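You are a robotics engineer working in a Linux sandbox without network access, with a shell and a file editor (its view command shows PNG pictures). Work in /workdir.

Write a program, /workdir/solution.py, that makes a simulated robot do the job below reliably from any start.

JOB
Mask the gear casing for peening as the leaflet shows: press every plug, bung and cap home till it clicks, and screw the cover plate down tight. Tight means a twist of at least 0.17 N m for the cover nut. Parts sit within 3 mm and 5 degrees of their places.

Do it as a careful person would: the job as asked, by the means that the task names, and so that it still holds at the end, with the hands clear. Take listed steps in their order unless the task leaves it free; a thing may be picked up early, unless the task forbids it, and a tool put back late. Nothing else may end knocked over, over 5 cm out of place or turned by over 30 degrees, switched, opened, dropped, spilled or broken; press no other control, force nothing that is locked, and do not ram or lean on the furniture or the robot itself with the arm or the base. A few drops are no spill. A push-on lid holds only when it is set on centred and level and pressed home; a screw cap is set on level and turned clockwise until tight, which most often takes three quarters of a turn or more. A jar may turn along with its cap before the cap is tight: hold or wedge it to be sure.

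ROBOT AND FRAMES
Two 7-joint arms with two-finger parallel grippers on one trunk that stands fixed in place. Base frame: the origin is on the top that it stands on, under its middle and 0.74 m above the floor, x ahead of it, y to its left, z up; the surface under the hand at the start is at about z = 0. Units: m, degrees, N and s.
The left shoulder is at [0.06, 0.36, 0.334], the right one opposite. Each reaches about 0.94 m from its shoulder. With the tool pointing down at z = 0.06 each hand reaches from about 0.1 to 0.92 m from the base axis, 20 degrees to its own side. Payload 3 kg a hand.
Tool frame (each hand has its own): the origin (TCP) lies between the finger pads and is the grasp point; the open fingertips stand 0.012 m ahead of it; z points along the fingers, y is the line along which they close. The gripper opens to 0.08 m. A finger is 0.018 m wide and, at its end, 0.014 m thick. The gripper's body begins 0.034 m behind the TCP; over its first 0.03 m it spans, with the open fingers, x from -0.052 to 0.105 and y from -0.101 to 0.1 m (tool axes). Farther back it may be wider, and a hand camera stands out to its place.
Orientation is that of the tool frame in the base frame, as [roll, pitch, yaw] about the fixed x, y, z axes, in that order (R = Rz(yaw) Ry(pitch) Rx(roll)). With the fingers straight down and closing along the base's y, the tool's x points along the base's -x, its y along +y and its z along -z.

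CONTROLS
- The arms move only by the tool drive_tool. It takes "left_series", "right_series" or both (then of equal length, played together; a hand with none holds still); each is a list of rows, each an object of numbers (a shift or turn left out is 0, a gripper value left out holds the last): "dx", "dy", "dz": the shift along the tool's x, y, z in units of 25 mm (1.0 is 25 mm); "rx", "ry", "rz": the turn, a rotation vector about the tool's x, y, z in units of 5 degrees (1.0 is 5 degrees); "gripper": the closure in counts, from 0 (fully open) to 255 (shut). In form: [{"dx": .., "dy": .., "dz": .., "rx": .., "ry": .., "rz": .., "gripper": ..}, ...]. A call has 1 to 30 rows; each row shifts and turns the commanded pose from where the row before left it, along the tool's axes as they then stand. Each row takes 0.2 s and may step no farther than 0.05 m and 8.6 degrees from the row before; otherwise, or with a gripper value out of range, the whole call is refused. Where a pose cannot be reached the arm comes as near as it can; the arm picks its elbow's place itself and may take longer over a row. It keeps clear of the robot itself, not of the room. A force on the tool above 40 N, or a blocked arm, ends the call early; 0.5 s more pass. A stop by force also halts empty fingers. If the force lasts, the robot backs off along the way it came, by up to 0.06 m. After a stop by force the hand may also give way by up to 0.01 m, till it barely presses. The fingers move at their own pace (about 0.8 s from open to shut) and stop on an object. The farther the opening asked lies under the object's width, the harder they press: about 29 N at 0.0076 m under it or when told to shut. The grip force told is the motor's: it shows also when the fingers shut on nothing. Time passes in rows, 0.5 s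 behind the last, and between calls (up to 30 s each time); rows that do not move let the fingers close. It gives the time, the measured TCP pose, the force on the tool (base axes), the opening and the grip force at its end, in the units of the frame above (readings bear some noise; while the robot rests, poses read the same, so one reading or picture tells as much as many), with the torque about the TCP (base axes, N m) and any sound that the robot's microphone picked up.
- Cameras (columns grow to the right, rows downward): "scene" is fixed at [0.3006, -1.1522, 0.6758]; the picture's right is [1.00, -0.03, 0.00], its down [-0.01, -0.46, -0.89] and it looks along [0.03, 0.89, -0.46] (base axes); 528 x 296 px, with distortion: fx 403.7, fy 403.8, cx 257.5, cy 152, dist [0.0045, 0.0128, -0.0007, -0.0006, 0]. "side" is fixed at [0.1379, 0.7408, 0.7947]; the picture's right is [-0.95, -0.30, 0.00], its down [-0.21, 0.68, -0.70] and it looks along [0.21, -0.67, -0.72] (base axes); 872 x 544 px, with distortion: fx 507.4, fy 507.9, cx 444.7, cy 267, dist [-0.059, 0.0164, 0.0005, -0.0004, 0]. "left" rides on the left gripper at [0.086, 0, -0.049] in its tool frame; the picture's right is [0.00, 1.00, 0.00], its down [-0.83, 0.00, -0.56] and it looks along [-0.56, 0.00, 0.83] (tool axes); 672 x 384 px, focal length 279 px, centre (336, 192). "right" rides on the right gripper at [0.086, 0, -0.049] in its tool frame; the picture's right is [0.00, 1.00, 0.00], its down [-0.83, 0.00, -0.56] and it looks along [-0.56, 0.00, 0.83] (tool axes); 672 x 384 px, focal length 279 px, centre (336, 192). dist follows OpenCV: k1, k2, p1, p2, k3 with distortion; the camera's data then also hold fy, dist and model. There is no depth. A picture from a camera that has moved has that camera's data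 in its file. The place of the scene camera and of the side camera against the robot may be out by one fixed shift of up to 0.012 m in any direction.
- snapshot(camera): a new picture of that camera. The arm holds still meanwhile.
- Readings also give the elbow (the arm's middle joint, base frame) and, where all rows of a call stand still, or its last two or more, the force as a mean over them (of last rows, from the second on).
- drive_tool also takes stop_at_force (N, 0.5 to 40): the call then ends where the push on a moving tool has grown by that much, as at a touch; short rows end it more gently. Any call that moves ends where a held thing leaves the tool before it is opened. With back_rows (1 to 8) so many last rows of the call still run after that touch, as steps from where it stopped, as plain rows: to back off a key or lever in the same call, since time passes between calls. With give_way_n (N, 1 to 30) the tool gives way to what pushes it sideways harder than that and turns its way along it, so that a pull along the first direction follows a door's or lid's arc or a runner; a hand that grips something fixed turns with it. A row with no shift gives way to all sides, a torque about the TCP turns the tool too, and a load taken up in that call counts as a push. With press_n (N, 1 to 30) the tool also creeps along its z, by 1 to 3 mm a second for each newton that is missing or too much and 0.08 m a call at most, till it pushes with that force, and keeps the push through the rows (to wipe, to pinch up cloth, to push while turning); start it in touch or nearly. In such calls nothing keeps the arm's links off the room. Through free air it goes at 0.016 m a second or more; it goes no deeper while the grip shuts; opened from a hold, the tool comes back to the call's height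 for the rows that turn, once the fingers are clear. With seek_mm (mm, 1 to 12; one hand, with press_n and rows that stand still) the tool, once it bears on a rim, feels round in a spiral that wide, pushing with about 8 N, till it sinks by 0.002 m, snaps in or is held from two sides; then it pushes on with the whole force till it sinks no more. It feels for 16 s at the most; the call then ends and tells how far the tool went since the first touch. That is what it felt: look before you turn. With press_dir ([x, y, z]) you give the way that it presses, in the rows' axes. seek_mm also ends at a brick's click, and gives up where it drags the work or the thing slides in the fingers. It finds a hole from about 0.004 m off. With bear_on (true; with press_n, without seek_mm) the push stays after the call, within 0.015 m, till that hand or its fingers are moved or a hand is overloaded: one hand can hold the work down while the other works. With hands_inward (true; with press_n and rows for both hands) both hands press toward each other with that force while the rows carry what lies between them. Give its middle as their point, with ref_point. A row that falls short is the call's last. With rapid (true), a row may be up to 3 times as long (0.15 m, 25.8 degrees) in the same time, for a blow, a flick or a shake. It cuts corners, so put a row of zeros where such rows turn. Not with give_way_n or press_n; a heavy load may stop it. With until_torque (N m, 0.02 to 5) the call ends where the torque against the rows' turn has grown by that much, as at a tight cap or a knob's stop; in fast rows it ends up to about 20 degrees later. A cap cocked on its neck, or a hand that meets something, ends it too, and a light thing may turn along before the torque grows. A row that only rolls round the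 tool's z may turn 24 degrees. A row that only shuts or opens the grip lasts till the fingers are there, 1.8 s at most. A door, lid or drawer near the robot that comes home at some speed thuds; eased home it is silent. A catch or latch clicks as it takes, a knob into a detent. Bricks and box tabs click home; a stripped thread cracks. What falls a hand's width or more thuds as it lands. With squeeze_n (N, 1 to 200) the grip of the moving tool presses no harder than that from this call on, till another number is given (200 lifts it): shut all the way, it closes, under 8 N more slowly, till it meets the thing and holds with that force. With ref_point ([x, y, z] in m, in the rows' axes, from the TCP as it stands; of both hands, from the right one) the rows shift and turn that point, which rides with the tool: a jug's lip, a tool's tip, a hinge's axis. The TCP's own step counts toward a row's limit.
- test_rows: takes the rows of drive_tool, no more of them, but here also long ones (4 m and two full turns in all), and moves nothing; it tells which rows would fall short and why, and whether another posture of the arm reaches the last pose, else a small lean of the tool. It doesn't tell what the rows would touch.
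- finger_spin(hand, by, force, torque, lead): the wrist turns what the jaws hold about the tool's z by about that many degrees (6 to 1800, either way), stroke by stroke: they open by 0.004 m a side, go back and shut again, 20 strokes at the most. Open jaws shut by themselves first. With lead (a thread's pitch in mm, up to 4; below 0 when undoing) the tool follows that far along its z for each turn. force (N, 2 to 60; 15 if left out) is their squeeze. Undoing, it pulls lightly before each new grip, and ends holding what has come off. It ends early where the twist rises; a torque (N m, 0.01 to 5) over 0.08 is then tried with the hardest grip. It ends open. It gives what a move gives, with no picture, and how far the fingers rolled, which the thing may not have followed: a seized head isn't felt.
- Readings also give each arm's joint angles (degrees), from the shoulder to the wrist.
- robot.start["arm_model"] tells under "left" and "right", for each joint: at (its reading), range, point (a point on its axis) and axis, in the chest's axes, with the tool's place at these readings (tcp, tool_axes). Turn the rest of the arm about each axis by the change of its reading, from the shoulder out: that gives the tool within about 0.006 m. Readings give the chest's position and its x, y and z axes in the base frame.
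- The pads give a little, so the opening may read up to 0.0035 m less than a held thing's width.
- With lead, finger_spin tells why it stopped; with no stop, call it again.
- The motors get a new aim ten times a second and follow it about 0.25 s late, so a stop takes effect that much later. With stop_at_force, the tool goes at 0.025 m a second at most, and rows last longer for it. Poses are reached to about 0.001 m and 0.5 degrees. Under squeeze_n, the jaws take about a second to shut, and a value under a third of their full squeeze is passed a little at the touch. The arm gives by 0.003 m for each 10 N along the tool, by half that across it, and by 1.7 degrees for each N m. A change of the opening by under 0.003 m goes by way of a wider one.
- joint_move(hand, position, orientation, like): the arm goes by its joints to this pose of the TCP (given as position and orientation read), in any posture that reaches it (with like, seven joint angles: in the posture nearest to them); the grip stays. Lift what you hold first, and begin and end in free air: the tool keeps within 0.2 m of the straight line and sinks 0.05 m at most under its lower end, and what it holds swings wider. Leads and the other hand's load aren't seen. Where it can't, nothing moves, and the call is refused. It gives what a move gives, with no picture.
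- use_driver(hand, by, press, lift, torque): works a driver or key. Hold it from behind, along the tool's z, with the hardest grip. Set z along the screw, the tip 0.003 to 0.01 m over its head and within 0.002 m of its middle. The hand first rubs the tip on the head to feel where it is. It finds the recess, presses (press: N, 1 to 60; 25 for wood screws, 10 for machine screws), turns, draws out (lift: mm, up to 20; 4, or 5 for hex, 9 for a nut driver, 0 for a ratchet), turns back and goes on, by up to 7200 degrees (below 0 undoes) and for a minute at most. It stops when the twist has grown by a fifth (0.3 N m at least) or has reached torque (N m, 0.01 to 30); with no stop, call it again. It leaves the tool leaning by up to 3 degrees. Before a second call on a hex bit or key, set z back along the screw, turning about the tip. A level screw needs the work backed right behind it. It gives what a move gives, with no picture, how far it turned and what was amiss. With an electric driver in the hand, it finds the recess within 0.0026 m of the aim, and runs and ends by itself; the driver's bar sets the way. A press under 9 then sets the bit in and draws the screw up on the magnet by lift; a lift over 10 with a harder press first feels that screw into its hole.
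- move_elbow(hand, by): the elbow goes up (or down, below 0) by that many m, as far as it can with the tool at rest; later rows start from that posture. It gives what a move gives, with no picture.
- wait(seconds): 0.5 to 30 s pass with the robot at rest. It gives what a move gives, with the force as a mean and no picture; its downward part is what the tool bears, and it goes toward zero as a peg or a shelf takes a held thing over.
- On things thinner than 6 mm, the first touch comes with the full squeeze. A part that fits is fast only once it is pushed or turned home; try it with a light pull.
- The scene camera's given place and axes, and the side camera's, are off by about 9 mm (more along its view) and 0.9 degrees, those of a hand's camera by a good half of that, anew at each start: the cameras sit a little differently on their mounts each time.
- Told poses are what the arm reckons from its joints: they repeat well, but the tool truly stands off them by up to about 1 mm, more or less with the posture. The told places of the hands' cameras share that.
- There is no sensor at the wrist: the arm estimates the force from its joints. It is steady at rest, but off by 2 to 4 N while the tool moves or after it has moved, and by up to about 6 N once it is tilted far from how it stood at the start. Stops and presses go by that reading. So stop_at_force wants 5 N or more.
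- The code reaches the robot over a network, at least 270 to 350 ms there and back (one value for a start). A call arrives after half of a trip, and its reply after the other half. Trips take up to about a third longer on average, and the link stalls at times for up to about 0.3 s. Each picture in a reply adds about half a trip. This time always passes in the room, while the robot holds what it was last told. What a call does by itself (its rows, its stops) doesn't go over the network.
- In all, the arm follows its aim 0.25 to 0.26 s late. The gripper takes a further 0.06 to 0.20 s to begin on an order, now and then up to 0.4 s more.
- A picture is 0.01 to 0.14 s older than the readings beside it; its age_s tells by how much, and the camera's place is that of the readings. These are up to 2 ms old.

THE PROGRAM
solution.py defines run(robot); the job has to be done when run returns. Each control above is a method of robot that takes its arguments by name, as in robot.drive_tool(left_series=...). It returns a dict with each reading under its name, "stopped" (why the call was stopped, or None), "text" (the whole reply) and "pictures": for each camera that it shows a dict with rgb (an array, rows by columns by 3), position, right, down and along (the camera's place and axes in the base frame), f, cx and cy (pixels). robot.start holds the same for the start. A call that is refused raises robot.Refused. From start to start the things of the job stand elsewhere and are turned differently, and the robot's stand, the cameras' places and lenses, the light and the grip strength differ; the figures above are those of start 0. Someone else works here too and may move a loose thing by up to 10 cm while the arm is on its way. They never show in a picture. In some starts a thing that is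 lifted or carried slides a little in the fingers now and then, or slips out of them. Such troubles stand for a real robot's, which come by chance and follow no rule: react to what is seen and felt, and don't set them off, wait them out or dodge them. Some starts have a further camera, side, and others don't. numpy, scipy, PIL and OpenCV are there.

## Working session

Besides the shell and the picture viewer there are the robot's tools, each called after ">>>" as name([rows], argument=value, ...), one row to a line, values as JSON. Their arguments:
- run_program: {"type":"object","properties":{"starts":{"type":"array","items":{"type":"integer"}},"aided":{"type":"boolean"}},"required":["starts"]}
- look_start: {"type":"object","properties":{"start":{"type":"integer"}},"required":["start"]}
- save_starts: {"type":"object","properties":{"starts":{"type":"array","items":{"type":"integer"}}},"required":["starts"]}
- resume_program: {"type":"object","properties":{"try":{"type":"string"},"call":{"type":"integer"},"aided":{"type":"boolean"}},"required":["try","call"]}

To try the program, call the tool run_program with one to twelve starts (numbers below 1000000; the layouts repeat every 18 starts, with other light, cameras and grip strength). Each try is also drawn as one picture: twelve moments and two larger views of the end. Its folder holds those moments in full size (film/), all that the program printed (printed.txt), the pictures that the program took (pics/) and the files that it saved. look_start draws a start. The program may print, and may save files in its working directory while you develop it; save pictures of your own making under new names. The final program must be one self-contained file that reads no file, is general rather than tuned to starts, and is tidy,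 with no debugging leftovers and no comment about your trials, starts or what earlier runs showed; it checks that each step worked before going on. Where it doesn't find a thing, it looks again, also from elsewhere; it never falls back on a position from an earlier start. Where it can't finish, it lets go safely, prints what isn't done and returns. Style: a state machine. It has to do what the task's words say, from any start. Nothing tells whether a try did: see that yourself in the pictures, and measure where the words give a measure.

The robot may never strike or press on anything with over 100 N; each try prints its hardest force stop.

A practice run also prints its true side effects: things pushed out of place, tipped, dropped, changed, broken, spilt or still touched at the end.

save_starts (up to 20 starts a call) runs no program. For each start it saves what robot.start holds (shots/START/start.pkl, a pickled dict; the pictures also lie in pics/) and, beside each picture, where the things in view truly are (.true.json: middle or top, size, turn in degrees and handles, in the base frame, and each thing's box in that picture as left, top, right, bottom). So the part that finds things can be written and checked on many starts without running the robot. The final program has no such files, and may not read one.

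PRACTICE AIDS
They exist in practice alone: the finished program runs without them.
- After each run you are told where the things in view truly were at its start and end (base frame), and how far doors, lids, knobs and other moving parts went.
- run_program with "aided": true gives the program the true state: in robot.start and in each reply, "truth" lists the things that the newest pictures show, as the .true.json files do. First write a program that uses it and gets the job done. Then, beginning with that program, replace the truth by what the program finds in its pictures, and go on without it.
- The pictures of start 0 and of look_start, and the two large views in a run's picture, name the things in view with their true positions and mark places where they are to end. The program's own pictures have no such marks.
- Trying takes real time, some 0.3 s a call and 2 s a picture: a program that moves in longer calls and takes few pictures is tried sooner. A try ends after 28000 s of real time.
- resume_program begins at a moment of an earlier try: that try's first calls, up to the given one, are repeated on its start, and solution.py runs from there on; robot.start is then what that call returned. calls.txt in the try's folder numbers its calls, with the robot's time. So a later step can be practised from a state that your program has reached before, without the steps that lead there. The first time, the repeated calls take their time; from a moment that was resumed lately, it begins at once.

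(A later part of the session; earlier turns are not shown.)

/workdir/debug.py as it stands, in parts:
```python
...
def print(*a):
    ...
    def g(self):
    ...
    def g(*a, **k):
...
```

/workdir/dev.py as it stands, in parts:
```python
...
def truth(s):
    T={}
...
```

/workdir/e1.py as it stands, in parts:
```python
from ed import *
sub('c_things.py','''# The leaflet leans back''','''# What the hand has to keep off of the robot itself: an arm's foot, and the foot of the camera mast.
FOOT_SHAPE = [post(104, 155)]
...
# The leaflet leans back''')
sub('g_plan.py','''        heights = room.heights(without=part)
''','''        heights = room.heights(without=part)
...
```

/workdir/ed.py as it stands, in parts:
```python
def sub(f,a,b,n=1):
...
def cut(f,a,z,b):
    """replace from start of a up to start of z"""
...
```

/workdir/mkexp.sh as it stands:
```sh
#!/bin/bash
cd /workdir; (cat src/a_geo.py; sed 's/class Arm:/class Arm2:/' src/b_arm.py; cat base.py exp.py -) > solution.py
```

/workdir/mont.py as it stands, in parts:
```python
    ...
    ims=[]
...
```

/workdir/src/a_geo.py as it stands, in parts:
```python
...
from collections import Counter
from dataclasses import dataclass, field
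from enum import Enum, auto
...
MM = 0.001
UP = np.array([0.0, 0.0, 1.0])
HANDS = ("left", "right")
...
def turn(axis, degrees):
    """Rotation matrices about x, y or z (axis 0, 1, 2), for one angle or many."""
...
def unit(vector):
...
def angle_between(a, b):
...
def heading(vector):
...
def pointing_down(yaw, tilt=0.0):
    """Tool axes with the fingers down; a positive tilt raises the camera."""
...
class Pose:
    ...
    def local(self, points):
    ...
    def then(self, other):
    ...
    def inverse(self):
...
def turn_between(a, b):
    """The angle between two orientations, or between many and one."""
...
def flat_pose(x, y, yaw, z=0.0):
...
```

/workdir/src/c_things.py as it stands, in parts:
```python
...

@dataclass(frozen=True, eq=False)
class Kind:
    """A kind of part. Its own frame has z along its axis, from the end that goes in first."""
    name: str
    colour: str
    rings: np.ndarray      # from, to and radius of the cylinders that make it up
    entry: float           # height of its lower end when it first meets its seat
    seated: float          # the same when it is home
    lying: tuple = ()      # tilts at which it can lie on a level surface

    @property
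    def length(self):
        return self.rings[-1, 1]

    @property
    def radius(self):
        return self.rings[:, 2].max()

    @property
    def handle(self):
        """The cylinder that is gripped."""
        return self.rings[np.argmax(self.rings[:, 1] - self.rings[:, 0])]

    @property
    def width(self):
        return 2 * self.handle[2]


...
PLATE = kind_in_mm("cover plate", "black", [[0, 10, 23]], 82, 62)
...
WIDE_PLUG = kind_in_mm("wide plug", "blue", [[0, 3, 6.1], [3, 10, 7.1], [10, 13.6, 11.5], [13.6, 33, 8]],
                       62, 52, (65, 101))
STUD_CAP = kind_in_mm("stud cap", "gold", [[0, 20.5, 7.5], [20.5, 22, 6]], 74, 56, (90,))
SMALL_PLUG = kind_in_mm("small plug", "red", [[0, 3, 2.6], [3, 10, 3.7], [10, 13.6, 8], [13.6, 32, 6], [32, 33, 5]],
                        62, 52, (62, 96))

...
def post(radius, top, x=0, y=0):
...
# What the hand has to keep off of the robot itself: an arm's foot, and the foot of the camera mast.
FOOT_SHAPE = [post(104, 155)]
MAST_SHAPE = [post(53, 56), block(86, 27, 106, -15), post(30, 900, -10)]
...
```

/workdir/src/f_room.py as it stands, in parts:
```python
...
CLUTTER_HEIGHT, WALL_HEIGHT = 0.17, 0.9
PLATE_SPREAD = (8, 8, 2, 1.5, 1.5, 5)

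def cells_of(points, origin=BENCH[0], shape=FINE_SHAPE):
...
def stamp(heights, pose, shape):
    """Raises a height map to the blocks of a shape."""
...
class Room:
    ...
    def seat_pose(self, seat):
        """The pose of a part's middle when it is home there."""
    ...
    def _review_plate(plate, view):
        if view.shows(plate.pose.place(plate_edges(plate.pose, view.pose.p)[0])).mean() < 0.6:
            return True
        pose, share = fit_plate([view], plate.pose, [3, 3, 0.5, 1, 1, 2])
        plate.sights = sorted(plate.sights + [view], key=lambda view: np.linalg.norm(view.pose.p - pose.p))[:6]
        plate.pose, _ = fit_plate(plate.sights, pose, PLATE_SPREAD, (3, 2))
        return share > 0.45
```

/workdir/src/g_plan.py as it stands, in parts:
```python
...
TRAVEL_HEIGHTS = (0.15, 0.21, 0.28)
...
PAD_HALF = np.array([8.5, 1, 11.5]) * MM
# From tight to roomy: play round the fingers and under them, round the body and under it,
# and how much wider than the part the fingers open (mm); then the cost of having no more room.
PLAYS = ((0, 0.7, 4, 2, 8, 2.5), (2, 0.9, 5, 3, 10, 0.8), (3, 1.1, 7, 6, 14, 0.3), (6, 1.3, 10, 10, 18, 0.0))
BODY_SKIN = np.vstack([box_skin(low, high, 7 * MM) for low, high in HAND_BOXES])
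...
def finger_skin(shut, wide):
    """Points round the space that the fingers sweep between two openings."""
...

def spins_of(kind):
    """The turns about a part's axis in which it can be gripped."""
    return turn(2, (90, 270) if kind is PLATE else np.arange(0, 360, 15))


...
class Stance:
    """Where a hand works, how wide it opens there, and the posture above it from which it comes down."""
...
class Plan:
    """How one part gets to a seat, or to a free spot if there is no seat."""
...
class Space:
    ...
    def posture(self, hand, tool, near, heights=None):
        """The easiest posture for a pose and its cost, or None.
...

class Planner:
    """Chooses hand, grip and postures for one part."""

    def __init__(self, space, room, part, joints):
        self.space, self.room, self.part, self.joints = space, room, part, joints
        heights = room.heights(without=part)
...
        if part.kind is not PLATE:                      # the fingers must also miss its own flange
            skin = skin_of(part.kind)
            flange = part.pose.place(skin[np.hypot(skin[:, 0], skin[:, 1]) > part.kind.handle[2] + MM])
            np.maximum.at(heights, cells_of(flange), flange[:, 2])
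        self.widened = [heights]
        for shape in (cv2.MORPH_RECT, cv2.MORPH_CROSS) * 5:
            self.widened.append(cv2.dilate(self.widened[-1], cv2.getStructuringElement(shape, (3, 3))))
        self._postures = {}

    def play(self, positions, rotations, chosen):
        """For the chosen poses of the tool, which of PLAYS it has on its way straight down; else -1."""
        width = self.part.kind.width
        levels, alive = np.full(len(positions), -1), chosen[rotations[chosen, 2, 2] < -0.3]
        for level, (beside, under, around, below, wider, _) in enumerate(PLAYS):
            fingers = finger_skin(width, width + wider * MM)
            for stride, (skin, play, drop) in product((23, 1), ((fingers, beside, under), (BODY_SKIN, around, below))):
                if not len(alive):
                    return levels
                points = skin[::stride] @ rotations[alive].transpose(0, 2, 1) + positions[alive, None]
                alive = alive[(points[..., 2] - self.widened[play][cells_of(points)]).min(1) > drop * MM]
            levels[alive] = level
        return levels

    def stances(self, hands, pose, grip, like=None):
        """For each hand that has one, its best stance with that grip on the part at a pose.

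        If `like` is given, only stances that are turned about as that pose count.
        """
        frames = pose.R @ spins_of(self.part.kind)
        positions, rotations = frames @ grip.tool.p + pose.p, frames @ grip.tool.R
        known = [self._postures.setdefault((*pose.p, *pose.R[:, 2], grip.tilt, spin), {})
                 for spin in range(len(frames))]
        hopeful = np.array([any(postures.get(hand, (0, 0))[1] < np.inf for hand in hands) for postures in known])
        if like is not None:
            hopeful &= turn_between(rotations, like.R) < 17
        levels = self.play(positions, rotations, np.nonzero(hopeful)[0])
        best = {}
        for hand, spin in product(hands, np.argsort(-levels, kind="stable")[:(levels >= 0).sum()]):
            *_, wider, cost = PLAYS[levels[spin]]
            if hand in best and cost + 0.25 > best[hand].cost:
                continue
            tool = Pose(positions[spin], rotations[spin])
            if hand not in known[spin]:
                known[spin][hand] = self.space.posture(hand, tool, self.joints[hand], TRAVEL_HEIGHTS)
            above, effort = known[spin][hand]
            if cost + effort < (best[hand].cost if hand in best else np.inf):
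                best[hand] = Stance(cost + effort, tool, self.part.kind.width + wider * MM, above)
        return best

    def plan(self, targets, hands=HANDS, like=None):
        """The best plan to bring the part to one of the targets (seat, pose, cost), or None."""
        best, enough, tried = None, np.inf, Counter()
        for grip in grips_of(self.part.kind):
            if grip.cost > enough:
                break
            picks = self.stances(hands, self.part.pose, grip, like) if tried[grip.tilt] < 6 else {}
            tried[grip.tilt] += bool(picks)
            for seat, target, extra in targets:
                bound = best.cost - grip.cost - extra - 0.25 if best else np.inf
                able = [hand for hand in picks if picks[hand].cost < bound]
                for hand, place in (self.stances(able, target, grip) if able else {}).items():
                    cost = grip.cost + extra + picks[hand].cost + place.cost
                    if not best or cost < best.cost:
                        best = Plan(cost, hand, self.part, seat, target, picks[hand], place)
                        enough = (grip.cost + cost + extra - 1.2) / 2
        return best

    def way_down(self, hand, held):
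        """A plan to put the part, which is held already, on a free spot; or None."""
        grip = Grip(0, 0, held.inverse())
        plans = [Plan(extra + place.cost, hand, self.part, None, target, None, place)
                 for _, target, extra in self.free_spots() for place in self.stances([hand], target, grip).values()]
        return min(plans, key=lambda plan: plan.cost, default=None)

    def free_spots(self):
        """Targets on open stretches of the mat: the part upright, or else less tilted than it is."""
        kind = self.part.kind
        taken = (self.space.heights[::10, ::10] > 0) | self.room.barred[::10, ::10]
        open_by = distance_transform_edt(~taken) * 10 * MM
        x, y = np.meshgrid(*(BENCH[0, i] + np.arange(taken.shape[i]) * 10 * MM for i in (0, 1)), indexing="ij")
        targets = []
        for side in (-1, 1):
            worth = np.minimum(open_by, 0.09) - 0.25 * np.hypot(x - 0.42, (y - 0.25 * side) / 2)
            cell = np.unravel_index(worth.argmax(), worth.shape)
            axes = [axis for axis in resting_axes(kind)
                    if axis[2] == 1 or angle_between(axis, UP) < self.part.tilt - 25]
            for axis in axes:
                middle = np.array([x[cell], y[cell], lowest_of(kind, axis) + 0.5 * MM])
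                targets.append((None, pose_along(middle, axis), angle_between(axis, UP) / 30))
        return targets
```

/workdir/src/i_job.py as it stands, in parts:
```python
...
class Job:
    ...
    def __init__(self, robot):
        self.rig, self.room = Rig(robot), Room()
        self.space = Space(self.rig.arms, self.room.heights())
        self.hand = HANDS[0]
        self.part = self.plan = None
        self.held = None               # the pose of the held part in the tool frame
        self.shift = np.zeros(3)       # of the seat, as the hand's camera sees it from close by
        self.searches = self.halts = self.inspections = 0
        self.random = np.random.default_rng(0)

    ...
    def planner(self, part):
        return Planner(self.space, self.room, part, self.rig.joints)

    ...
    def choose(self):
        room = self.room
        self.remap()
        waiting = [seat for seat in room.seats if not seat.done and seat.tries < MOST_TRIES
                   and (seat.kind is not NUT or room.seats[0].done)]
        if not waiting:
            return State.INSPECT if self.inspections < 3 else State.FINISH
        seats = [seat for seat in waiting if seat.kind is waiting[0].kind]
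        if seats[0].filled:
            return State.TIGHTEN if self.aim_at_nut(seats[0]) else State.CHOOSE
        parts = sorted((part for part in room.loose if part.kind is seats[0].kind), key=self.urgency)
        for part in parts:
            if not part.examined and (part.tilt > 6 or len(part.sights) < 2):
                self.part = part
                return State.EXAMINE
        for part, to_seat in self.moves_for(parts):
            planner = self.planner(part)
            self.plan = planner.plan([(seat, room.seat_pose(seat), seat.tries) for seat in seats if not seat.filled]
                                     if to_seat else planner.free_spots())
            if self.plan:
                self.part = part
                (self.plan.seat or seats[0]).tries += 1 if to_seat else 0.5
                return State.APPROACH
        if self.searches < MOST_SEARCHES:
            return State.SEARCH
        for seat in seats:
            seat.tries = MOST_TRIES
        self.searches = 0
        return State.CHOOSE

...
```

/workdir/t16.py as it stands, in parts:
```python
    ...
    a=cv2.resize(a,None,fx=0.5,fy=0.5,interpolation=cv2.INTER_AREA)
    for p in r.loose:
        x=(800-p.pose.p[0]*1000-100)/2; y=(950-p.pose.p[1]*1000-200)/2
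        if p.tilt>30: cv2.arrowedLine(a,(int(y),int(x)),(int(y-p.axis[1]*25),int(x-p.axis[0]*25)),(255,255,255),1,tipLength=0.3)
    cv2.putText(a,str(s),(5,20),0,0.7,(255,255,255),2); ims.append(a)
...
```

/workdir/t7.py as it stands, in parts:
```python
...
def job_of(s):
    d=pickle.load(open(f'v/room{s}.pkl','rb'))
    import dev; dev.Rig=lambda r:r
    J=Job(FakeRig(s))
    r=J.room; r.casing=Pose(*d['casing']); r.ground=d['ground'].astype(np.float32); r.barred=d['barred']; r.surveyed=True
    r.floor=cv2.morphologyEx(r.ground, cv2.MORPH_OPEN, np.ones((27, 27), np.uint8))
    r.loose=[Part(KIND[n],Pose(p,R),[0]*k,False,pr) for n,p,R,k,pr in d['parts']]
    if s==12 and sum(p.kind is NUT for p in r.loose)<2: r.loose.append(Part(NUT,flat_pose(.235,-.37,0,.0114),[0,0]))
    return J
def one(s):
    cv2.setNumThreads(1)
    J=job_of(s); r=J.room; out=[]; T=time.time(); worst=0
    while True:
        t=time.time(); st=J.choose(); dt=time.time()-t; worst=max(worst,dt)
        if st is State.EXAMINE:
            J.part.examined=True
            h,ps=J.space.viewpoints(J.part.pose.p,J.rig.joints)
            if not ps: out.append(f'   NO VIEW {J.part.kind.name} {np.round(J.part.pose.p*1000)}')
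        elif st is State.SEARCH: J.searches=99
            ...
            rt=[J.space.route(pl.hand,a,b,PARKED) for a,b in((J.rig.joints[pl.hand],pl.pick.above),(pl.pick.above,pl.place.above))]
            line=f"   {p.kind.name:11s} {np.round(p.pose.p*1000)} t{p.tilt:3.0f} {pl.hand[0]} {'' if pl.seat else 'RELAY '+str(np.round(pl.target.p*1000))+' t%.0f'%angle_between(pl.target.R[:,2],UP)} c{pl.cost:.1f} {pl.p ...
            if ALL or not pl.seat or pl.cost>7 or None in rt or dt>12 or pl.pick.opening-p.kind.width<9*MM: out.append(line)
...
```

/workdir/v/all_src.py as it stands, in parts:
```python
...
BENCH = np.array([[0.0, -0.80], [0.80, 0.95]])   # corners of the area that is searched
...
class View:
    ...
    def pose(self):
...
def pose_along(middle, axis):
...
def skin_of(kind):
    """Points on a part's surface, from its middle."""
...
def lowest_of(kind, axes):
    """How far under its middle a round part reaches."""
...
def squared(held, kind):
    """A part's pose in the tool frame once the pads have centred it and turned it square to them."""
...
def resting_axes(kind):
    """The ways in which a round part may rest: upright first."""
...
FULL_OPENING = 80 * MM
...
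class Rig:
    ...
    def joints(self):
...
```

View /workdir/v/m.png

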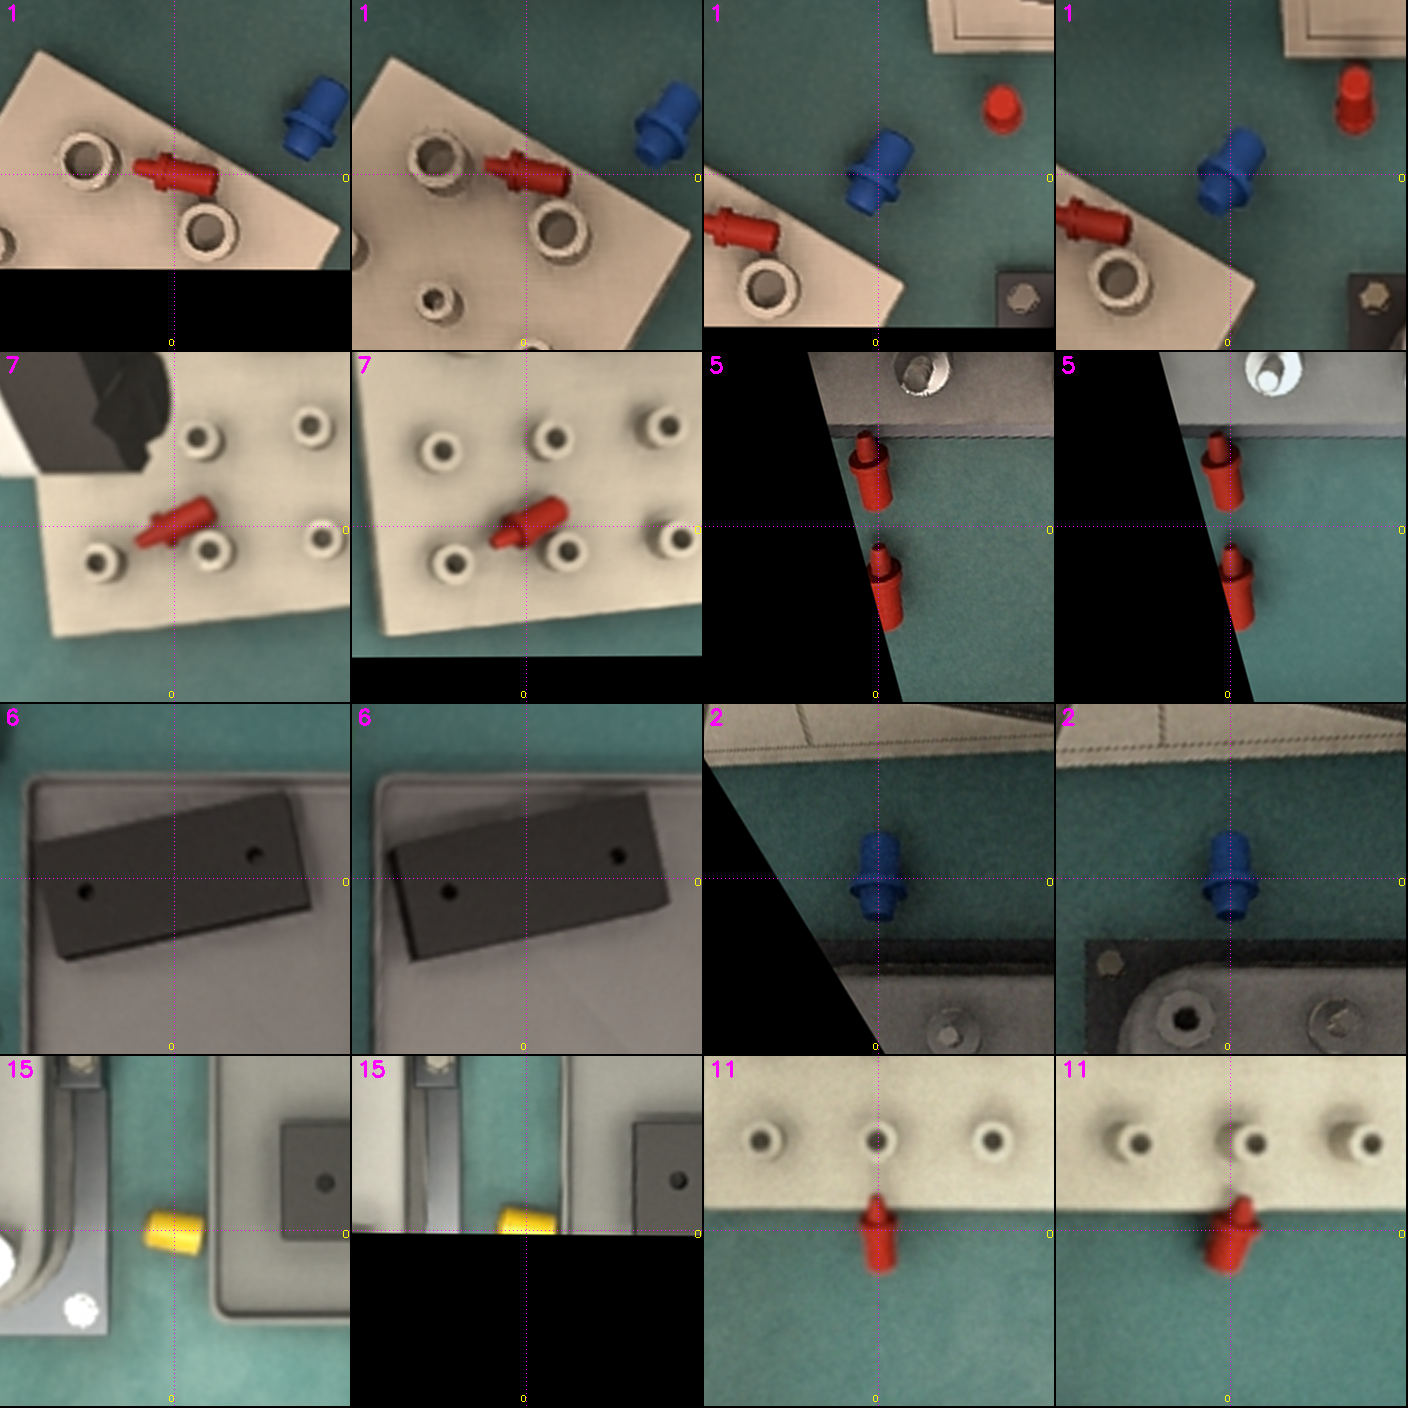

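```bash
cd /workdir && python3 - <<'EOF'
from dev import *
from collections import defaultdict
D=defaultdict(list)
for s in range(18):
    for t in truth(s):
        if t['tilt']>1.5 or t['name']=='cover plate': D[t['name']].append((s,round(t['tilt']),round(t['centre'][2]*1000)))
for k,v in D.items(): print(k,v)
print(truth(0)[0])
EOF
grep -n "plate" runs/015_start0/log.txt | head -20; sed -n '/^APPROACH cover plate/,/^SEARCH/p' runs/015_start0/log.txt | head -40 | cut -c1-220
```

```text
cover plate [(0, 0, 9), (1, 0, 9), (2, 0, 9), (3, 0, 9), (4, 0, 5), (5, 0, 9), (6, 0, 9), (7, 0, 9), (8, 0, 9), (9, 0, 9), (10, 0, 9), (11, 0, 9), (12, 0, 9), (13, 0, 5), (14, 0, 9), (15, 0, 9), (16, 0, 9), (17, 0, 5)]
wide plug [(0, 8, 17), (0, 74, 13), (1, 101, 11), (2, 101, 11), (5, 101, 11), (6, 4, 29), (7, 4, 29), (10, 101, 11), (11, 101, 11), (16, 101, 11)]
small plug [(1, 96, 20), (2, 96, 8), (4, 96, 8), (5, 107, 10), (5, 96, 8), (7, 96, 8), (7, 96, 20), (11, 96, 8), (11, 115, 12), (12, 96, 8), (14, 96, 8), (16, 96, 8), (17, 96, 8)]
cover nut [(8, 23, 10)]
stud cap [(12, 88, 7), (13, 88, 7), (15, 88, 7), (16, 88, 7)]
{'name': 'cover plate', 'centre': [0.292, -0.215, 0.009], 'size': [0.046, 0.102, 0.01], 'yaw': 0.0, 'tilt': 0, 'foot_top_z': [0.004, 0.014]}
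53:    cover plate [ 291.9 -215.5    8.9] t1 n16 
55:  plan left cover plate [ 291.9 -215.5    8.9] t1 -> [339.8 -24.1  67. ] cost 3.2 0.8 0.5 th0 o1.5 z13.6 w14 cpu 0.3
56:APPROACH cover plate
60:  plan left cover plate [ 292.  -215.6    9. ] t1 -> [339.8 -24.1  67. ] cost 2.9 0.5 0.6 th0 o0.0 z13.6 w14 cpu 0.2
61:GRIP cover plate
66:CARRY cover plate
70:PRINT The cover plate has left the fingers.
111:    cover plate [ 294.4 -215.7    9.1] t0 n10 
113:  plan left cover plate [ 294.4 -215.7    9.1] t0 -> [339.8 -24.1  67. ] cost 4.2 0.8 0.7 th0 o0.0 z13.6 w14 cpu 0.3
114:APPROACH cover plate
119:  plan left cover plate [ 294.2 -216.     8.6] t0 -> [339.8 -24.1  67. ] cost 2.9 0.5 0.6 th0 o0.0 z13.6 w14 cpu 0.2
120:GRIP cover plate
125:CARRY cover plate
129:PRINT The cover plate has left the fingers.
170:    cover plate [ 291.5 -218.6    9.5] t1 n10 
172:  plan left cover plate [ 291.5 -218.6    9.5] t1 -> [339.8 -24.1  67. ] cost 5.2 0.8 0.7 th0 o0.0 z13.6 w14 cpu 0.3
173:APPROACH cover plate
178:  plan left cover plate [ 291.4 -219.3    8.6] t1 -> [339.8 -24.1  67. ] cost 3.2 0.5 0.6 th0 o0.0 z15.1 w14 cpu 0.2
179:GRIP cover plate
184:CARRY cover plate
APPROACH cover plate
  48 t90.6 joint l [ 292.  -216.   150.3] q [ 66  26   2 111  -2  44 -20] d2 F [ 2.5 -0.6  0.6] g79.9/0 e [ 0.2 -0.4  0.3] 
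  49 t92.2 drive4 l [ 292.  -213.9   67.2] q [ 66  35   2 111  -3  35 -19]  F [ 2.3 -1.4  2.9] g60.0/0 e [ 0.2  0.2 -0.3] 
  50 snapshot left
  plan left cover plate [ 292.  -215.6    9. ] t1 -> [339.8 -24.1  67. ] cost 2.9 0.5 0.6 th0 o0.0 z13.6 w14 cpu 0.2
GRIP cover plate
  51 t96.7 drive15 l [ 291.8 -216.2   17.8] q [ 66  42   2 108  -4  31 -19]  F [ 0.8 -1.4  0.9] g60.0/0 e [-0.1 -0.4  0.2] {'stop_at_force': 10}
  52 t98.6 drive1 l [ 291.9 -216.2   18. ] q [ 66  41   2 108  -4  31 -19]  F [ 0.6 -1.3  1.1] g45.4/29 e [-0.  -0.4  0.4] 
  53 t100.7 drive6 l [ 292.  -215.9  148.6] q [ 66  26   2 111  -3  44 -20]  F [ 0.6  0.8 -0.3] g0.0/22 e [ 0.1 -0.1 -1.4]  STOP 6 (left): the held thing left the tool
  held [0.5 0.  8.8] lean -0.2 0.0  
CARRY cover plate
  54 t103.4 joint l [340.  -23.9 149.8] q [ 56   6  -2 142   0  31  54] d3 F [ 0.2 -1.5 -0.1] g0.0/23 e [ 0.2  0.2 -0.2] 
  55 t104.8 drive3 l [339.9 -23.8 110.6] q [ 56  12  -2 142   1  26  53]  F [-0.4  0.1  1.2] g0.0/23 e [0.1 0.3 0. ] 
  56 snapshot left
PRINT The cover plate has left the fingers.
  57 t107.3 drive4 l [339.5 -23.6 150.1] q [ 56   6  -2 142   0  32  54]  F [ 1.   0.2 -0.7] g54.0/0 e [-0.3  0.5  0.1] 
SEARCH 
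APPROACH cover plate
  89 t162.8 joint r [ 332.3 -749.5  400.2] q [-53 -15  -2 125   0  70 -20] d2 F [-0.6  1.7 -0.3] g79.9/0 e [-0.2 -0.3  0.5] 
  90 t167.3 joint l [ 294.4 -215.8  149.8] q [ 65  26   3 111  -2  44 -18] d1 F [0.8 0.  0.4] g54.0/0 e [-0.  -0.1 -0.2] 
  91 t169.0 drive4 l [ 294.5 -215.6   67.9] q [ 65  35   3 110  -3  35 -18]  F [ 1.  -0.7  1.3] g60.0/0 e [0.1 0.1 0.2] 
  92 snapshot left
  plan left cover plate [ 294.2 -216.     8.6] t0 -> [339.8 -24.1  67. ] cost 2.9 0.5 0.6 th0 o0.0 z13.6 w14 cpu 0.2
GRIP cover plate
  93 t173.4 drive15 l [ 294.  -215.7   17.9] q [ 65  42   3 108  -4  31 -17]  F [0.3 0.  0.5] g60.0/0 e [-0.2  0.3  0.7] {'stop_at_force': 10}
  94 t175.3 drive1 l [ 294.  -215.8   18. ] q [ 65  42   3 108  -4  31 -17]  F [-0.2  0.1  0.7] g45.4/29 e [-0.2  0.2  0.8] 
  95 t177.8 drive6 l [ 294.6 -215.5  150.8] q [ 65  26   3 111  -2  43 -18]  F [ 0.2 -1.1  1. ] g0.0/20 e [0.4 0.5 0.8]  STOP 6 (left): the held thing left the tool
  held [-0.4  0.   9.3] lean 0.1 -0.0  
CARRY cover plate
  96 t180.6 joint l [339.3 -23.5 149.9] q [ 54   6   0 142   0  32  54] d0 F [ 0.2 -2.4 -0.1] g0.0/20 e [-0.5  0.6 -0.1] 
  97 t182.0 drive3 l [339.7 -24.  110.6] q [ 53  12   0 142   0  26  54]  F [1.5 0.9 2.2] g0.0/20 e [-0.1  0.1  0. ] 
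  98 snapshot left
PRINT The cover plate has left the fingers.
  99 t184.7 drive4 l [339.2 -23.9 149.8] q [ 53   6   1 142   0  32  54]  F [ 1.1 -1.2  0.3] g54.5/0 e [-0.6  0.2 -0.2] 
SEARCH 
APPROACH cover plate
  131 t243.0 joint r [ 331.8 -749.3  400.2] q [-52 -15  -3 125  -1  70 -20] d3 F [0.8 1.1 0.3] g79.9/0 e [-0.7 -0.1  0.5] 
  132 t248.1 joint l [ 292.2 -218.6  150.8] q [ 62  26   7 110  -4  44 -14] d2 F [2.1 0.3 1.8] g54.5/0 e [0.6 0.1 0.8] 
  133 t249.7 drive4 l [ 291.4 -218.3   68. ] q [ 62  36   6 110  -6  36 -13]  F [ 0.3 -1.2  0.6] g59.5/0 e [-0.2  0.4 -0.1] 
  134 snapshot left
```

```bash
cd /workdir && cat > e2.py <<'EOF'
from ed import *
sub('c_things.py','lying: tuple = ()      # tilts at which it can lie on a level surface','lying: tuple = ()      # tilts at which it may be found lying; it can be laid down at the first')
sub('c_things.py','(65, 101)','(101, 65)')
sub('c_things.py','(62, 96)','(96, 62)')
sub('c_things.py','post(104, 155)','post(100, 155)')
sub('f_room.py','PLATE_SPREAD = (8, 8, 2, 1.5, 1.5, 5)','PLATE_SPREAD = (8, 8, 0.15, 0.1, 0.1, 5)')
sub('f_room.py','[3, 3, 0.5, 1, 1, 2]','[3, 3, 0.15, 0.1, 0.1, 2]')
cut('g_plan.py','@dataclass\nclass Grip','def spins_of','''def span_of(kind, tool, breadth=PAD_HALF[0] + 2 * MM):
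    """How wide the part is between the fingers, for a pose of the tool in its frame."""
    x, y, z = tool.local(skin_of(kind)).T
    return 2 * abs(y[(abs(x) < breadth) & (z < 13 * MM)]).max()


@dataclass
class Grip:
    """A way to hold a part: the tool's pose in the part's frame."""
    cost: float
    tilt: float
    tool: Pose


@lru_cache
def grips_of(kind):
    """The grips on a part's handle, the best first: straight, centred and along much of it."""
    low, high, _ = kind.handle - kind.length / 2
    line = np.outer(np.arange(low + MM / 4, high, MM / 2), UP)
    grips = []
    for tilt, side, rise in product(range(-70, 71, 7), np.arange(-12, 13, 1.5), np.arange(7.6, 30, 1.5)):
        tool = Pose(np.array([side * MM, 0, low + rise * MM]), pointing_down(0, tilt))
        held = (abs(tool.local(line)) < PAD_HALF).all(1).sum() / 2
        if held > 5 and (kind is PLATE or span_of(kind, tool) < kind.width + MM):
            grips.append(Grip((tilt / 55) ** 2 + 0.6 * bool(tilt) + abs(side) / 10 + 14 / held, tilt, tool))
    return sorted(grips, key=lambda grip: grip.cost)


def pinches_of(part):
    """Orientations in which the fingers can close on a part where it lies, with their costs, the best first."""
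    options = []
    for yaw, tilt, roll in product(range(0, 360, 10), range(-40, 66, 5), (0, -12, 12)):
        axes = pointing_down(yaw) @ turn(0, roll) @ turn(1, tilt)
        skew = (2.5 * np.degrees(np.arccos(min(abs(axes[:, 1] @ part.pose.R[:, 0]), 1))) if part.kind is PLATE
                else abs(90 - angle_between(axes[:, 1], part.axis)) * (2.5 if part.tilt < 45 else 1))
        if skew < 36:
            options.append(((tilt / 55) ** 2 + (skew / 22) ** 2 + abs(roll) / 20, tilt, axes))
    return sorted(options, key=lambda option: option[0])


def anchors_of(kind):
    """Points within a part on which the pads can close."""
    if kind is PLATE:
        return MM * np.array([[0, y, 2] for y in range(-40, 41, 10)])
    return np.outer(np.linspace(-1, 1, 6) * (kind.length / 2 - 3.5 * MM), UP)


''')
sub('g_plan.py','''# From tight to roomy''','''# Where on the pads a pinched point may lie, and what it costs to have it near their edge.
PAD_SPOTS = MM * np.array([[x, 0, z] for x in (-7, -3.5, 0, 3.5, 7) for z in np.arange(-5, 10.1, 1.25)])
PAD_COSTS = ((PAD_SPOTS / PAD_HALF) ** 4).sum(1) * 2
# From tight to roomy''')
cut('g_plan.py','class Planner:',None,'''class Planner:
    """Chooses hand, grip and postures for one part; it shuns stances that have failed."""

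    def __init__(self, space, room, part, joints, failed):
        self.space, self.room, self.part, self.joints, self.failed = space, room, part, joints, failed
        heights = room.heights(without=part)
        stamp(heights, flat_pose(0, 0, 0), MAST_SHAPE)
        for arm in space.arms.values():
            stamp(heights, flat_pose(*arm.shoulder[:2], 0), FOOT_SHAPE)
        self.widened = [heights]
        for shape in (cv2.MORPH_RECT, cv2.MORPH_CROSS) * 5:
            self.widened.append(cv2.dilate(self.widened[-1], cv2.getStructuringElement(shape, (3, 3))))
        self._postures = {}

    def play(self, positions, rotations, width):
        """For poses of the tool, which of PLAYS it has on its way straight down; else -1."""
        levels, alive = np.full(len(positions), -1), np.nonzero(rotations[:, 2, 2] < -0.3)[0]
        for level, (beside, under, around, below, wider, _) in enumerate(PLAYS):
            fingers = finger_skin(self.part.kind.width, width + wider * MM)
            for stride, (skin, play, drop) in product((23, 1), ((fingers, beside, under), (BODY_SKIN, around, below))):
                if not len(alive):
                    return levels
                points = skin[::stride] @ rotations[alive].transpose(0, 2, 1) + positions[alive, None]
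                alive = alive[(points[..., 2] - self.widened[play][cells_of(points)]).min(1) > drop * MM]
            levels[alive] = level
        return levels

    def stance(self, hand, tool, level, width):
        """The stance at a pose that has that play. Postures are shared among poses near each other."""
        cramped = min(np.linalg.norm((tool.p - arm.shoulder)[:2]) for arm in self.space.arms.values()) < 0.22
        key = (hand, *np.rint(tool.p / (0.008 if cramped else 0.04)), *np.rint(tool.R.ravel() * 20))
        if key not in self._postures:
            self._postures[key] = self.space.posture(hand, tool, self.joints[hand], TRAVEL_HEIGHTS)
        above, effort = self._postures[key]
        *_, wider, cost = PLAYS[level]
        cost += 3 * sum(other == hand and np.linalg.norm(pose.p - tool.p) < 0.02
                        and turn_between(pose.R, tool.R) < 20 for other, pose in self.failed)
        return Stance(cost + effort, tool, min(width + wider * MM, FULL_OPENING), above)

    def stances(self, hands, pose, grip, like=None):
        """For each hand that has one, its best stance with that grip on the part at a pose.

        If `like` is given, only stances that are turned about as that pose count.
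        """
        frames, width = pose.R @ spins_of(self.part.kind), self.part.kind.width
        if like is not None:
            frames = frames[turn_between(frames @ grip.tool.R, like.R) < 17]
        positions, rotations = frames @ grip.tool.p + pose.p, frames @ grip.tool.R
        levels, best = self.play(positions, rotations, width), {}
        for hand, spin in product(hands, np.argsort(-levels, kind="stable")[:(levels >= 0).sum()]):
            bound = best[hand].cost if hand in best else np.inf
            if PLAYS[levels[spin]][-1] + 0.25 < bound:
                stance = self.stance(hand, Pose(positions[spin], rotations[spin]), levels[spin], width)
                if stance.cost < bound:
                    best[hand] = stance
        return best

    def to_seat(self, seats, hands=HANDS, like=None):
        """The best plan to bring the part to one of the seats, or None."""
        best, enough, tried = None, np.inf, Counter()
        for grip in grips_of(self.part.kind):
            if grip.cost > enough:
                break
            picks = self.stances(hands, self.part.pose, grip, like) if tried[grip.tilt] < 6 else {}
            tried[grip.tilt] += bool(picks)
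            for seat in seats:
                bound = best.cost - grip.cost - 0.25 if best else np.inf
                able, target = [hand for hand in picks if picks[hand].cost < bound], self.room.seat_pose(seat)
                for hand, place in (self.stances(able, target, grip) if able else {}).items():
                    cost = grip.cost + picks[hand].cost + place.cost
                    if not best or cost < best.cost:
                        best = Plan(cost, hand, self.part, seat, target, picks[hand], place)
                        enough = (grip.cost + cost - 1.2) / 2
        return best

    def pinch(self, hands, axes):
        """For each hand that has one, its best stance for a pinch in that orientation."""
        part, options = self.part, []
        for anchor in anchors_of(part.kind):
            tool = Pose(part.pose.place(anchor), axes)
            width = 2 * MM * np.ceil(span_of(part.kind, part.pose.inverse().then(tool), 16 * MM) / (2 * MM))
            positions = tool.place(-PAD_SPOTS)
            levels = self.play(positions, np.broadcast_to(axes, (len(positions), 3, 3)), width)
            costs = PAD_COSTS + np.linalg.norm(anchor) / part.kind.length
            options += [(costs[i] + PLAYS[levels[i]][-1], costs[i], positions[i], levels[i], width)
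                        for i in np.nonzero(levels >= 0)[0]]
        best = {}
        for hand, (_, cost, position, level, width) in product(hands, sorted(options, key=lambda o: o[0])[:24]):
            stance = None if hand in best else self.stance(hand, Pose(position, axes), level, width)
            if stance and stance.cost < np.inf:
                best[hand] = replace(stance, cost=stance.cost + cost)
        return best

    def to_free_spot(self, hands=HANDS, like=None):
        """The best plan to pinch the part in any way and put it on a free spot, or None."""
        best, enough, tried = None, np.inf, Counter()
        for cost, tilt, axes in pinches_of(self.part):
            if cost > enough:
                break
            if tried[tilt] > 2 or like is not None and turn_between(axes, like.R) > 17:
                continue
            for hand, pick in self.pinch(hands, axes).items():
                tried[tilt] += 1
                plan = self.way_down(hand, squared(pick.tool.inverse().then(self.part.pose), self.part.kind))
                if plan and (not best or cost + pick.cost + plan.cost < best.cost):
                    best = replace(plan, cost=cost + pick.cost + plan.cost, pick=pick)
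                    enough = cost + (pick.cost + plan.cost - 1.5) / 2
        return best

    def way_down(self, hand, held):
        """A plan to put the part, which is held like that, on a free spot; or None."""
        grip, best = Grip(0, 0, held.inverse()), None
        for cost, target in self.free_spots:
            place = None if best and cost + 0.5 > best.cost else self.stances([hand], target, grip).get(hand)
            if place and (not best or cost + place.cost < best.cost):
                best = Plan(cost + place.cost, hand, self.part, None, target, None, place)
        return best

    @cached_property
    def free_spots(self):
        """Costs and poses for the part on open stretches of the mat: upright, or with its handle to the arm."""
        kind = self.part.kind
        taken = (self.widened[0][::10, ::10] > 0) | self.room.barred[::10, ::10]
        open_by = distance_transform_edt(~taken) * 10 * MM
        x, y = np.meshgrid(*(BENCH[0, i] + np.arange(taken.shape[i]) * 10 * MM for i in (0, 1)), indexing="ij")
        targets = []
        for arm in self.space.arms.values():
            worth = np.minimum(open_by, 0.09) - 0.25 * np.hypot(x - 0.42, (y - 0.25 * arm.side) / 2)
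            cell = np.unravel_index(worth.argmax(), worth.shape)
            for axis in resting_axes(kind)[:9 if kind.lying and self.part.tilt > 45 else 1]:
                middle = np.array([x[cell], y[cell], lowest_of(kind, axis) + 0.5 * MM])
                cost = 0 if axis[2] == 1 else 2.5 + axis[:2] @ unit((middle - arm.shoulder)[:2])
                targets.append((cost, pose_along(middle, axis)))
        return sorted(targets, key=lambda target: target[0])
''')
sub('a_geo.py','from dataclasses import dataclass, field','from dataclasses import dataclass, field, replace')
sub('i_job.py','''        return Planner(self.space, self.room, part, self.rig.joints)''','''        return Planner(self.space, self.room, part, self.rig.joints, self.failed)''')
sub('i_job.py','''        self.searches = self.halts''','''        self.failed = []               # hands and poses at which a move went wrong
        self.searches = self.halts''')
sub('i_job.py','''            self.plan = planner.plan([(seat, room.seat_pose(seat), seat.tries) for seat in seats if not seat.filled]
                                     if to_seat else planner.free_spots())''','''            self.plan = planner.to_seat([seat for seat in seats if not seat.filled]) if to_seat else planner.to_free_spot()''')
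EOF
python3 e2.py
python3 - <<'EOF'
s=open('/workdir/t7.py').read()
s=s.replace("    if s==12 and","""    for p in r.loose:
        if p.kind is PLATE: p.pose=flat_pose(*p.pose.p[:2],heading(p.pose.R[:,0]),0.009 if p.pose.p[2]>0.007 else 0.005)
    if s==12 and""")
s=s.replace("w{(pl.pick.opening-p.kind.width)*1000:.0f}","w{(pl.pick.opening-p.kind.width)*1000:.0f} lean{angle_between(-pl.pick.tool.R[:,2],UP):.0f} roll{np.degrees(pl.pick.tool.R[2,1]):.0f} skew{np.degrees(np.arcsin(g.R[2,1])):.0f}")
open('/workdir/t7.py','w').write(s)
EOF
export OMP_NUM_THREADS=1 OPENBLAS_NUM_THREADS=1; timeout 570 python3 t7.py
```

```text
start 0 36s worst 6s done 17 LEFT []
   wide plug   [394. 454.  13.] t 73 l  c7.4 3.1 0.5 th70 o7.5 z28.7 w8 lean15 roll-14 skew0 [1, 1] 0.7s
   stud cap    [ 178. -322.   11.] t  0 l  c7.5 2.9 1.3 th28 o9.0 z19.6 w10 lean28 roll-0 skew0 [2, 2] 1.4s
start 1 43s worst 7s done 17 LEFT []
   wide plug   [489. 232.  10.] t101 l RELAY [470. 480.  12.] t101 c4.9 1.2 0.5 th86 o4.0 z10.7 w22 lean15 roll0 skew-8 [1, 1] 4.6s
   small plug  [466. 287.  19.] t 96 l RELAY [470. 480.   8.] t96 c4.3 2.0 0.5 th126 o8.1 z1.9 w20 lean30 roll0 skew1 [1, 1] 3.1s
   small plug  [470. 480.   8.] t 96 l  c10.4 3.5 1.9 th70 o10.5 z28.7 w18 lean26 roll0 skew0 [3, 3] 0.7s
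start 2 49s worst 7s done 17 LEFT []
   wide plug   [474. 377.  10.] t103 l RELAY [ 420. -250.   12.] t101 c3.9 1.6 0.7 th88 o7.6 z5.5 w22 lean15 roll0 skew1 [1, 2] 2.2s
   wide plug   [ 420. -250.   12.] t101 l  c7.5 1.8 1.0 th70 o10.5 z28.7 w10 lean31 roll0 skew0 [1, 2] 0.5s
start 3 42s worst 10s done 17 LEFT []
   small plug  [222. 296.  16.] t  0 r RELAY [ 420. -400.   17.] t0 c9.6 6.5 0.7 th19 o5.4 z37.2 w20 lean19 roll12 skew12 [3, 3] 10.4s
start 4 36s worst 6s done 17 LEFT []
   cover nut   [423.  45.   7.] t  1 r  c5.3 2.9 0.2 th7 o4.5 z15.4 w8 lean8 roll0 skew0 [1, 1] 0.5s
start 5 44s worst 6s done 16 LEFT ['small plug [170. 263.   7.] t96']
   wide plug   [472. 351.  10.] t101 l RELAY [ 420. -350.   12.] t101 c4.6 1.2 1.3 th82 o3.1 z0.5 w26 lean20 roll0 skew15 [1, 2] 4.8s
   wide plug   [ 420. -350.   12.] t101 l  c11.6 5.6 1.1 th70 o10.5 z28.7 w10 lean31 roll0 skew0 [2, 2] 0.4s
   small plug  [202. 340.  16.] t  0 r  c7.6 4.7 0.4 th21 o3.0 z33.2 w14 lean21 roll-0 skew0 [2, 2] 1.9s
   small plug  [218. 268.  11.] t109 l RELAY [520. 410.   8.] t96 c12.4 9.5 0.9 th104 o10.6 z9.5 w20 lean5 roll0 skew15 [1, 1] 4.0s
   small plug  [520. 410.   8.] t 96 l  c13.3 5.9 3.1 th56 o10.5 z28.7 w10 lean40 roll-0 skew-0 [2, 3] 0.4s
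start 6 22s worst 5s done 17 LEFT []
   cover plate [ 443. -296.    9.] t  0 r RELAY [ 420. -550.    6.] t0 c8.1 7.4 0.4 th30 o31.3 z16.3 w10 lean30 roll0 skew0 [1, 1] 1.9s
start 7 30s worst 5s done 17 LEFT []
   small plug  [338. 347.  19.] t 96 r RELAY [ 420. -450.    8.] t96 c6.5 2.5 1.0 th71 o8.2 z2.7 w16 lean25 roll0 skew3 [3, 2] 3.5s
   small plug  [ 420. -450.    8.] t 96 r  c8.0 1.3 2.4 th49 o10.5 z28.7 w14 lean47 roll-0 skew-0 [1, 2] 0.8s
   small plug  [201. 199.   7.] t 97 r RELAY [ 420. -450.    8.] t96 c7.4 4.3 1.5 th107 o9.2 z34.1 w16 lean10 roll0 skew-1 [1, 1] 4.9s
   small plug  [ 420. -450.    8.] t 96 r  c12.7 4.5 3.2 th70 o10.5 z28.7 w18 lean26 roll0 skew0 [3, 3] 0.4s
start 8 20s worst 4s done 17 LEFT []
start 9 48s worst 11s done 16 LEFT ['small plug [213. 296.  16.] t1']
start 10 28s worst 10s done 17 LEFT []
   cover plate [ 285. -292.    9.] t  0 l  c6.7 4.3 0.7 th0 o0.0 z13.6 w8 lean0 roll0 skew0 [3, 1] 0.5s
   wide plug   [238. 437.  10.] t100 l RELAY [520. 380.  12.] t101 c5.0 2.4 0.4 th134 o6.0 z12.8 w24 lean35 roll0 skew12 [1, 1] 9.7s
   wide plug   [520. 380.  12.] t101 l  c13.6 7.2 1.6 th63 o10.5 z30.2 w8 lean38 roll-0 skew-0 [2, 1] 0.3s
start 11 30s worst 5s done 17 LEFT []
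   wide plug   [459. 270.  10.] t102 r RELAY [ 420. -550.   12.] t101 c3.3 1.1 0.5 th116 o4.5 z11.7 w26 lean15 roll0 skew-3 [1, 3] 3.9s
   wide plug   [ 420. -550.   12.] t101 r  c10.5 5.2 1.8 th56 o7.5 z30.2 w14 lean45 roll-0 skew0 [1, 2] 0.4s
   small plug  [276. 256.  11.] t115 r RELAY [ 420. -550.    8.] t96 c5.9 3.4 0.8 th100 o9.2 z-1.7 w22 lean15 roll0 skew9 [1, 1] 4.6s
   small plug  [ 420. -550.    8.] t 96 r  c12.0 5.7 2.7 th49 o9.0 z28.7 w10 lean47 roll-0 skew0 [1, 2] 0.5s
start 12 30s worst 4s done 17 LEFT []
   stud cap    [ 135. -264.   11.] t  0 l  c10.2 4.7 1.0 th28 o10.5 z22.6 w8 lean28 roll-0 skew-0 [1, 1] 1.6s
   stud cap    [ 182. -183.    8.] t 86 l RELAY [420. 510.   8.] t90 c4.9 1.5 0.8 th100 o8.0 z20.4 w31 lean15 roll0 skew21 [1, 1] 3.5s
   stud cap    [420. 510.   8.] t 90 l  c11.4 4.8 2.4 th42 o10.5 z19.6 w10 lean48 roll-0 skew-0 [1, 2] 0.7s
   small plug  [324. 430.   8.] t 97 l  c7.2 2.1 0.8 th49 o10.5 z27.2 w14 lean48 roll-0 skew0 [2, 2] 0.9s
start 13 31s worst 6s done 14 LEFT ['cover nut [ 281. -275.    7.] t0', 'cover nut [ 393. -327.    8.] t1', 'cover plate [159. 126.   5.] t0']
   stud cap    [ 508. -233.    7.] t 90 r  c7.2 1.7 1.5 th63 o9.0 z15.1 w10 lean27 roll0 skew0 [1, 2] 1.1s
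start 14 31s worst 6s done 17 LEFT []
   small plug  [209. 228.   8.] t 98 r RELAY [ 420. -350.    8.] t96 c10.5 6.2 2.1 th98 o10.9 z8.9 w14 lean12 roll-12 skew-3 [1, 2] 3.8s
   small plug  [ 420. -350.    8.] t 96 l  c9.4 2.5 1.9 th70 o10.5 z28.7 w18 lean26 roll0 skew0 [2, 2] 0.3s
start 15 32s worst 7s done 17 LEFT []
   stud cap    [ 273. -121.    8.] t 87 l RELAY [420. 530.   8.] t90 c3.3 1.0 0.4 th112 o8.3 z12.9 w23 lean25 roll0 skew8 [1, 1] 3.0s
   stud cap    [420. 530.   8.] t 90 l  c10.8 3.6 3.5 th56 o9.0 z15.1 w18 lean34 roll-0 skew-0 [1, 2] 0.6s
start 16 91s worst 10s done 16 LEFT ['wide plug [ 420. -400.   12.] t101']
   cover plate [ 292. -165.    9.] t  0 l  c6.0 3.0 1.2 th0 o0.0 z13.6 w8 lean0 roll0 skew0 [1, 1] 0.4s
   wide plug   [241. 406.  10.] t101 r RELAY [ 420. -400.   12.] t101 c5.3 2.7 0.6 th125 o4.1 z5.8 w28 lean25 roll0 skew-12 [2, 1] 9.8s
   wide plug   [ 420. -400.   12.] t101 r RELAY [ 420. -400.   12.] t101 c2.6 0.5 0.4 th126 o4.0 z11.0 w26 lean25 roll0 skew0 [1, 1] 7.3s
   wide plug   [ 420. -400.   12.] t101 r RELAY [ 420. -400.   12.] t101 c2.6 0.5 0.3 th126 o4.0 z11.0 w26 lean25 roll0 skew0 [1, 1] 7.1s
   wide plug   [ 420. -400.   12.] t101 r RELAY [ 420. -400.   12.] t101 c2.6 0.5 0.3 th126 o4.0 z11.0 w26 lean25 roll0 skew0 [1, 1] 7.2s
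   wide plug   [ 420. -400.   12.] t101 r RELAY [ 420. -400.   12.] t101 c2.6 0.5 0.3 th126 o4.0 z11.0 w26 lean25 roll0 skew0 [1, 1] 7.0s
   wide plug   [ 420. -400.   12.] t101 r RELAY [ 420. -400.   12.] t101 c2.6 0.5 0.3 th126 o4.0 z11.0 w26 lean25 roll0 skew0 [1, 1] 7.4s
   wide plug   [ 420. -400.   12.] t101 r RELAY [ 420. -400.   12.] t101 c2.6 0.5 0.3 th126 o4.0 z11.0 w26 lean25 roll0 skew0 [1, 1] 7.1s
   wide plug   [ 420. -400.   12.] t101 r RELAY [ 420. -400.   12.] t101 c2.6 0.5 0.3 th126 o4.0 z11.0 w26 lean25 roll0 skew0 [1, 1] 7.2s
   wide plug   [ 420. -400.   12.] t101 r RELAY [ 420. -400.   12.] t101 c2.6 0.5 0.3 th126 o4.0 z11.0 w26 lean25 roll0 skew0 [1, 1] 7.1s
   wide plug   [ 420. -400.   12.] t101 r RELAY [ 420. -400.   12.] t101 c2.6 0.5 0.3 th126 o4.0 z11.0 w26 lean25 roll0 skew0 [1, 1] 6.8s
   stud cap    [ 510. -106.    6.] t 90 r  c8.6 1.4 3.1 th70 o9.0 z13.6 w10 lean20 roll0 skew0 [1, 1] 0.7s
   small plug  [210. 169.   8.] t 98 r  c10.7 3.8 2.1 th63 o10.5 z28.7 w8 lean35 roll-0 skew-0 [1, 1] 0.5s
start 17 28s worst 6s done 17 LEFT []
   small plug  [212.   5.   7.] t 96 r RELAY [ 420. -550.    8.] t96 c7.1 3.6 1.9 th86 o8.5 z23.1 w20 lean10 roll0 skew4 [1, 1] 4.3s
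   small plug  [ 420. -550.    8.] t 96 r  c12.5 4.5 3.3 th56 o10.5 z30.2 w18 lean40 roll-0 skew0 [1, 2] 0.5s
```

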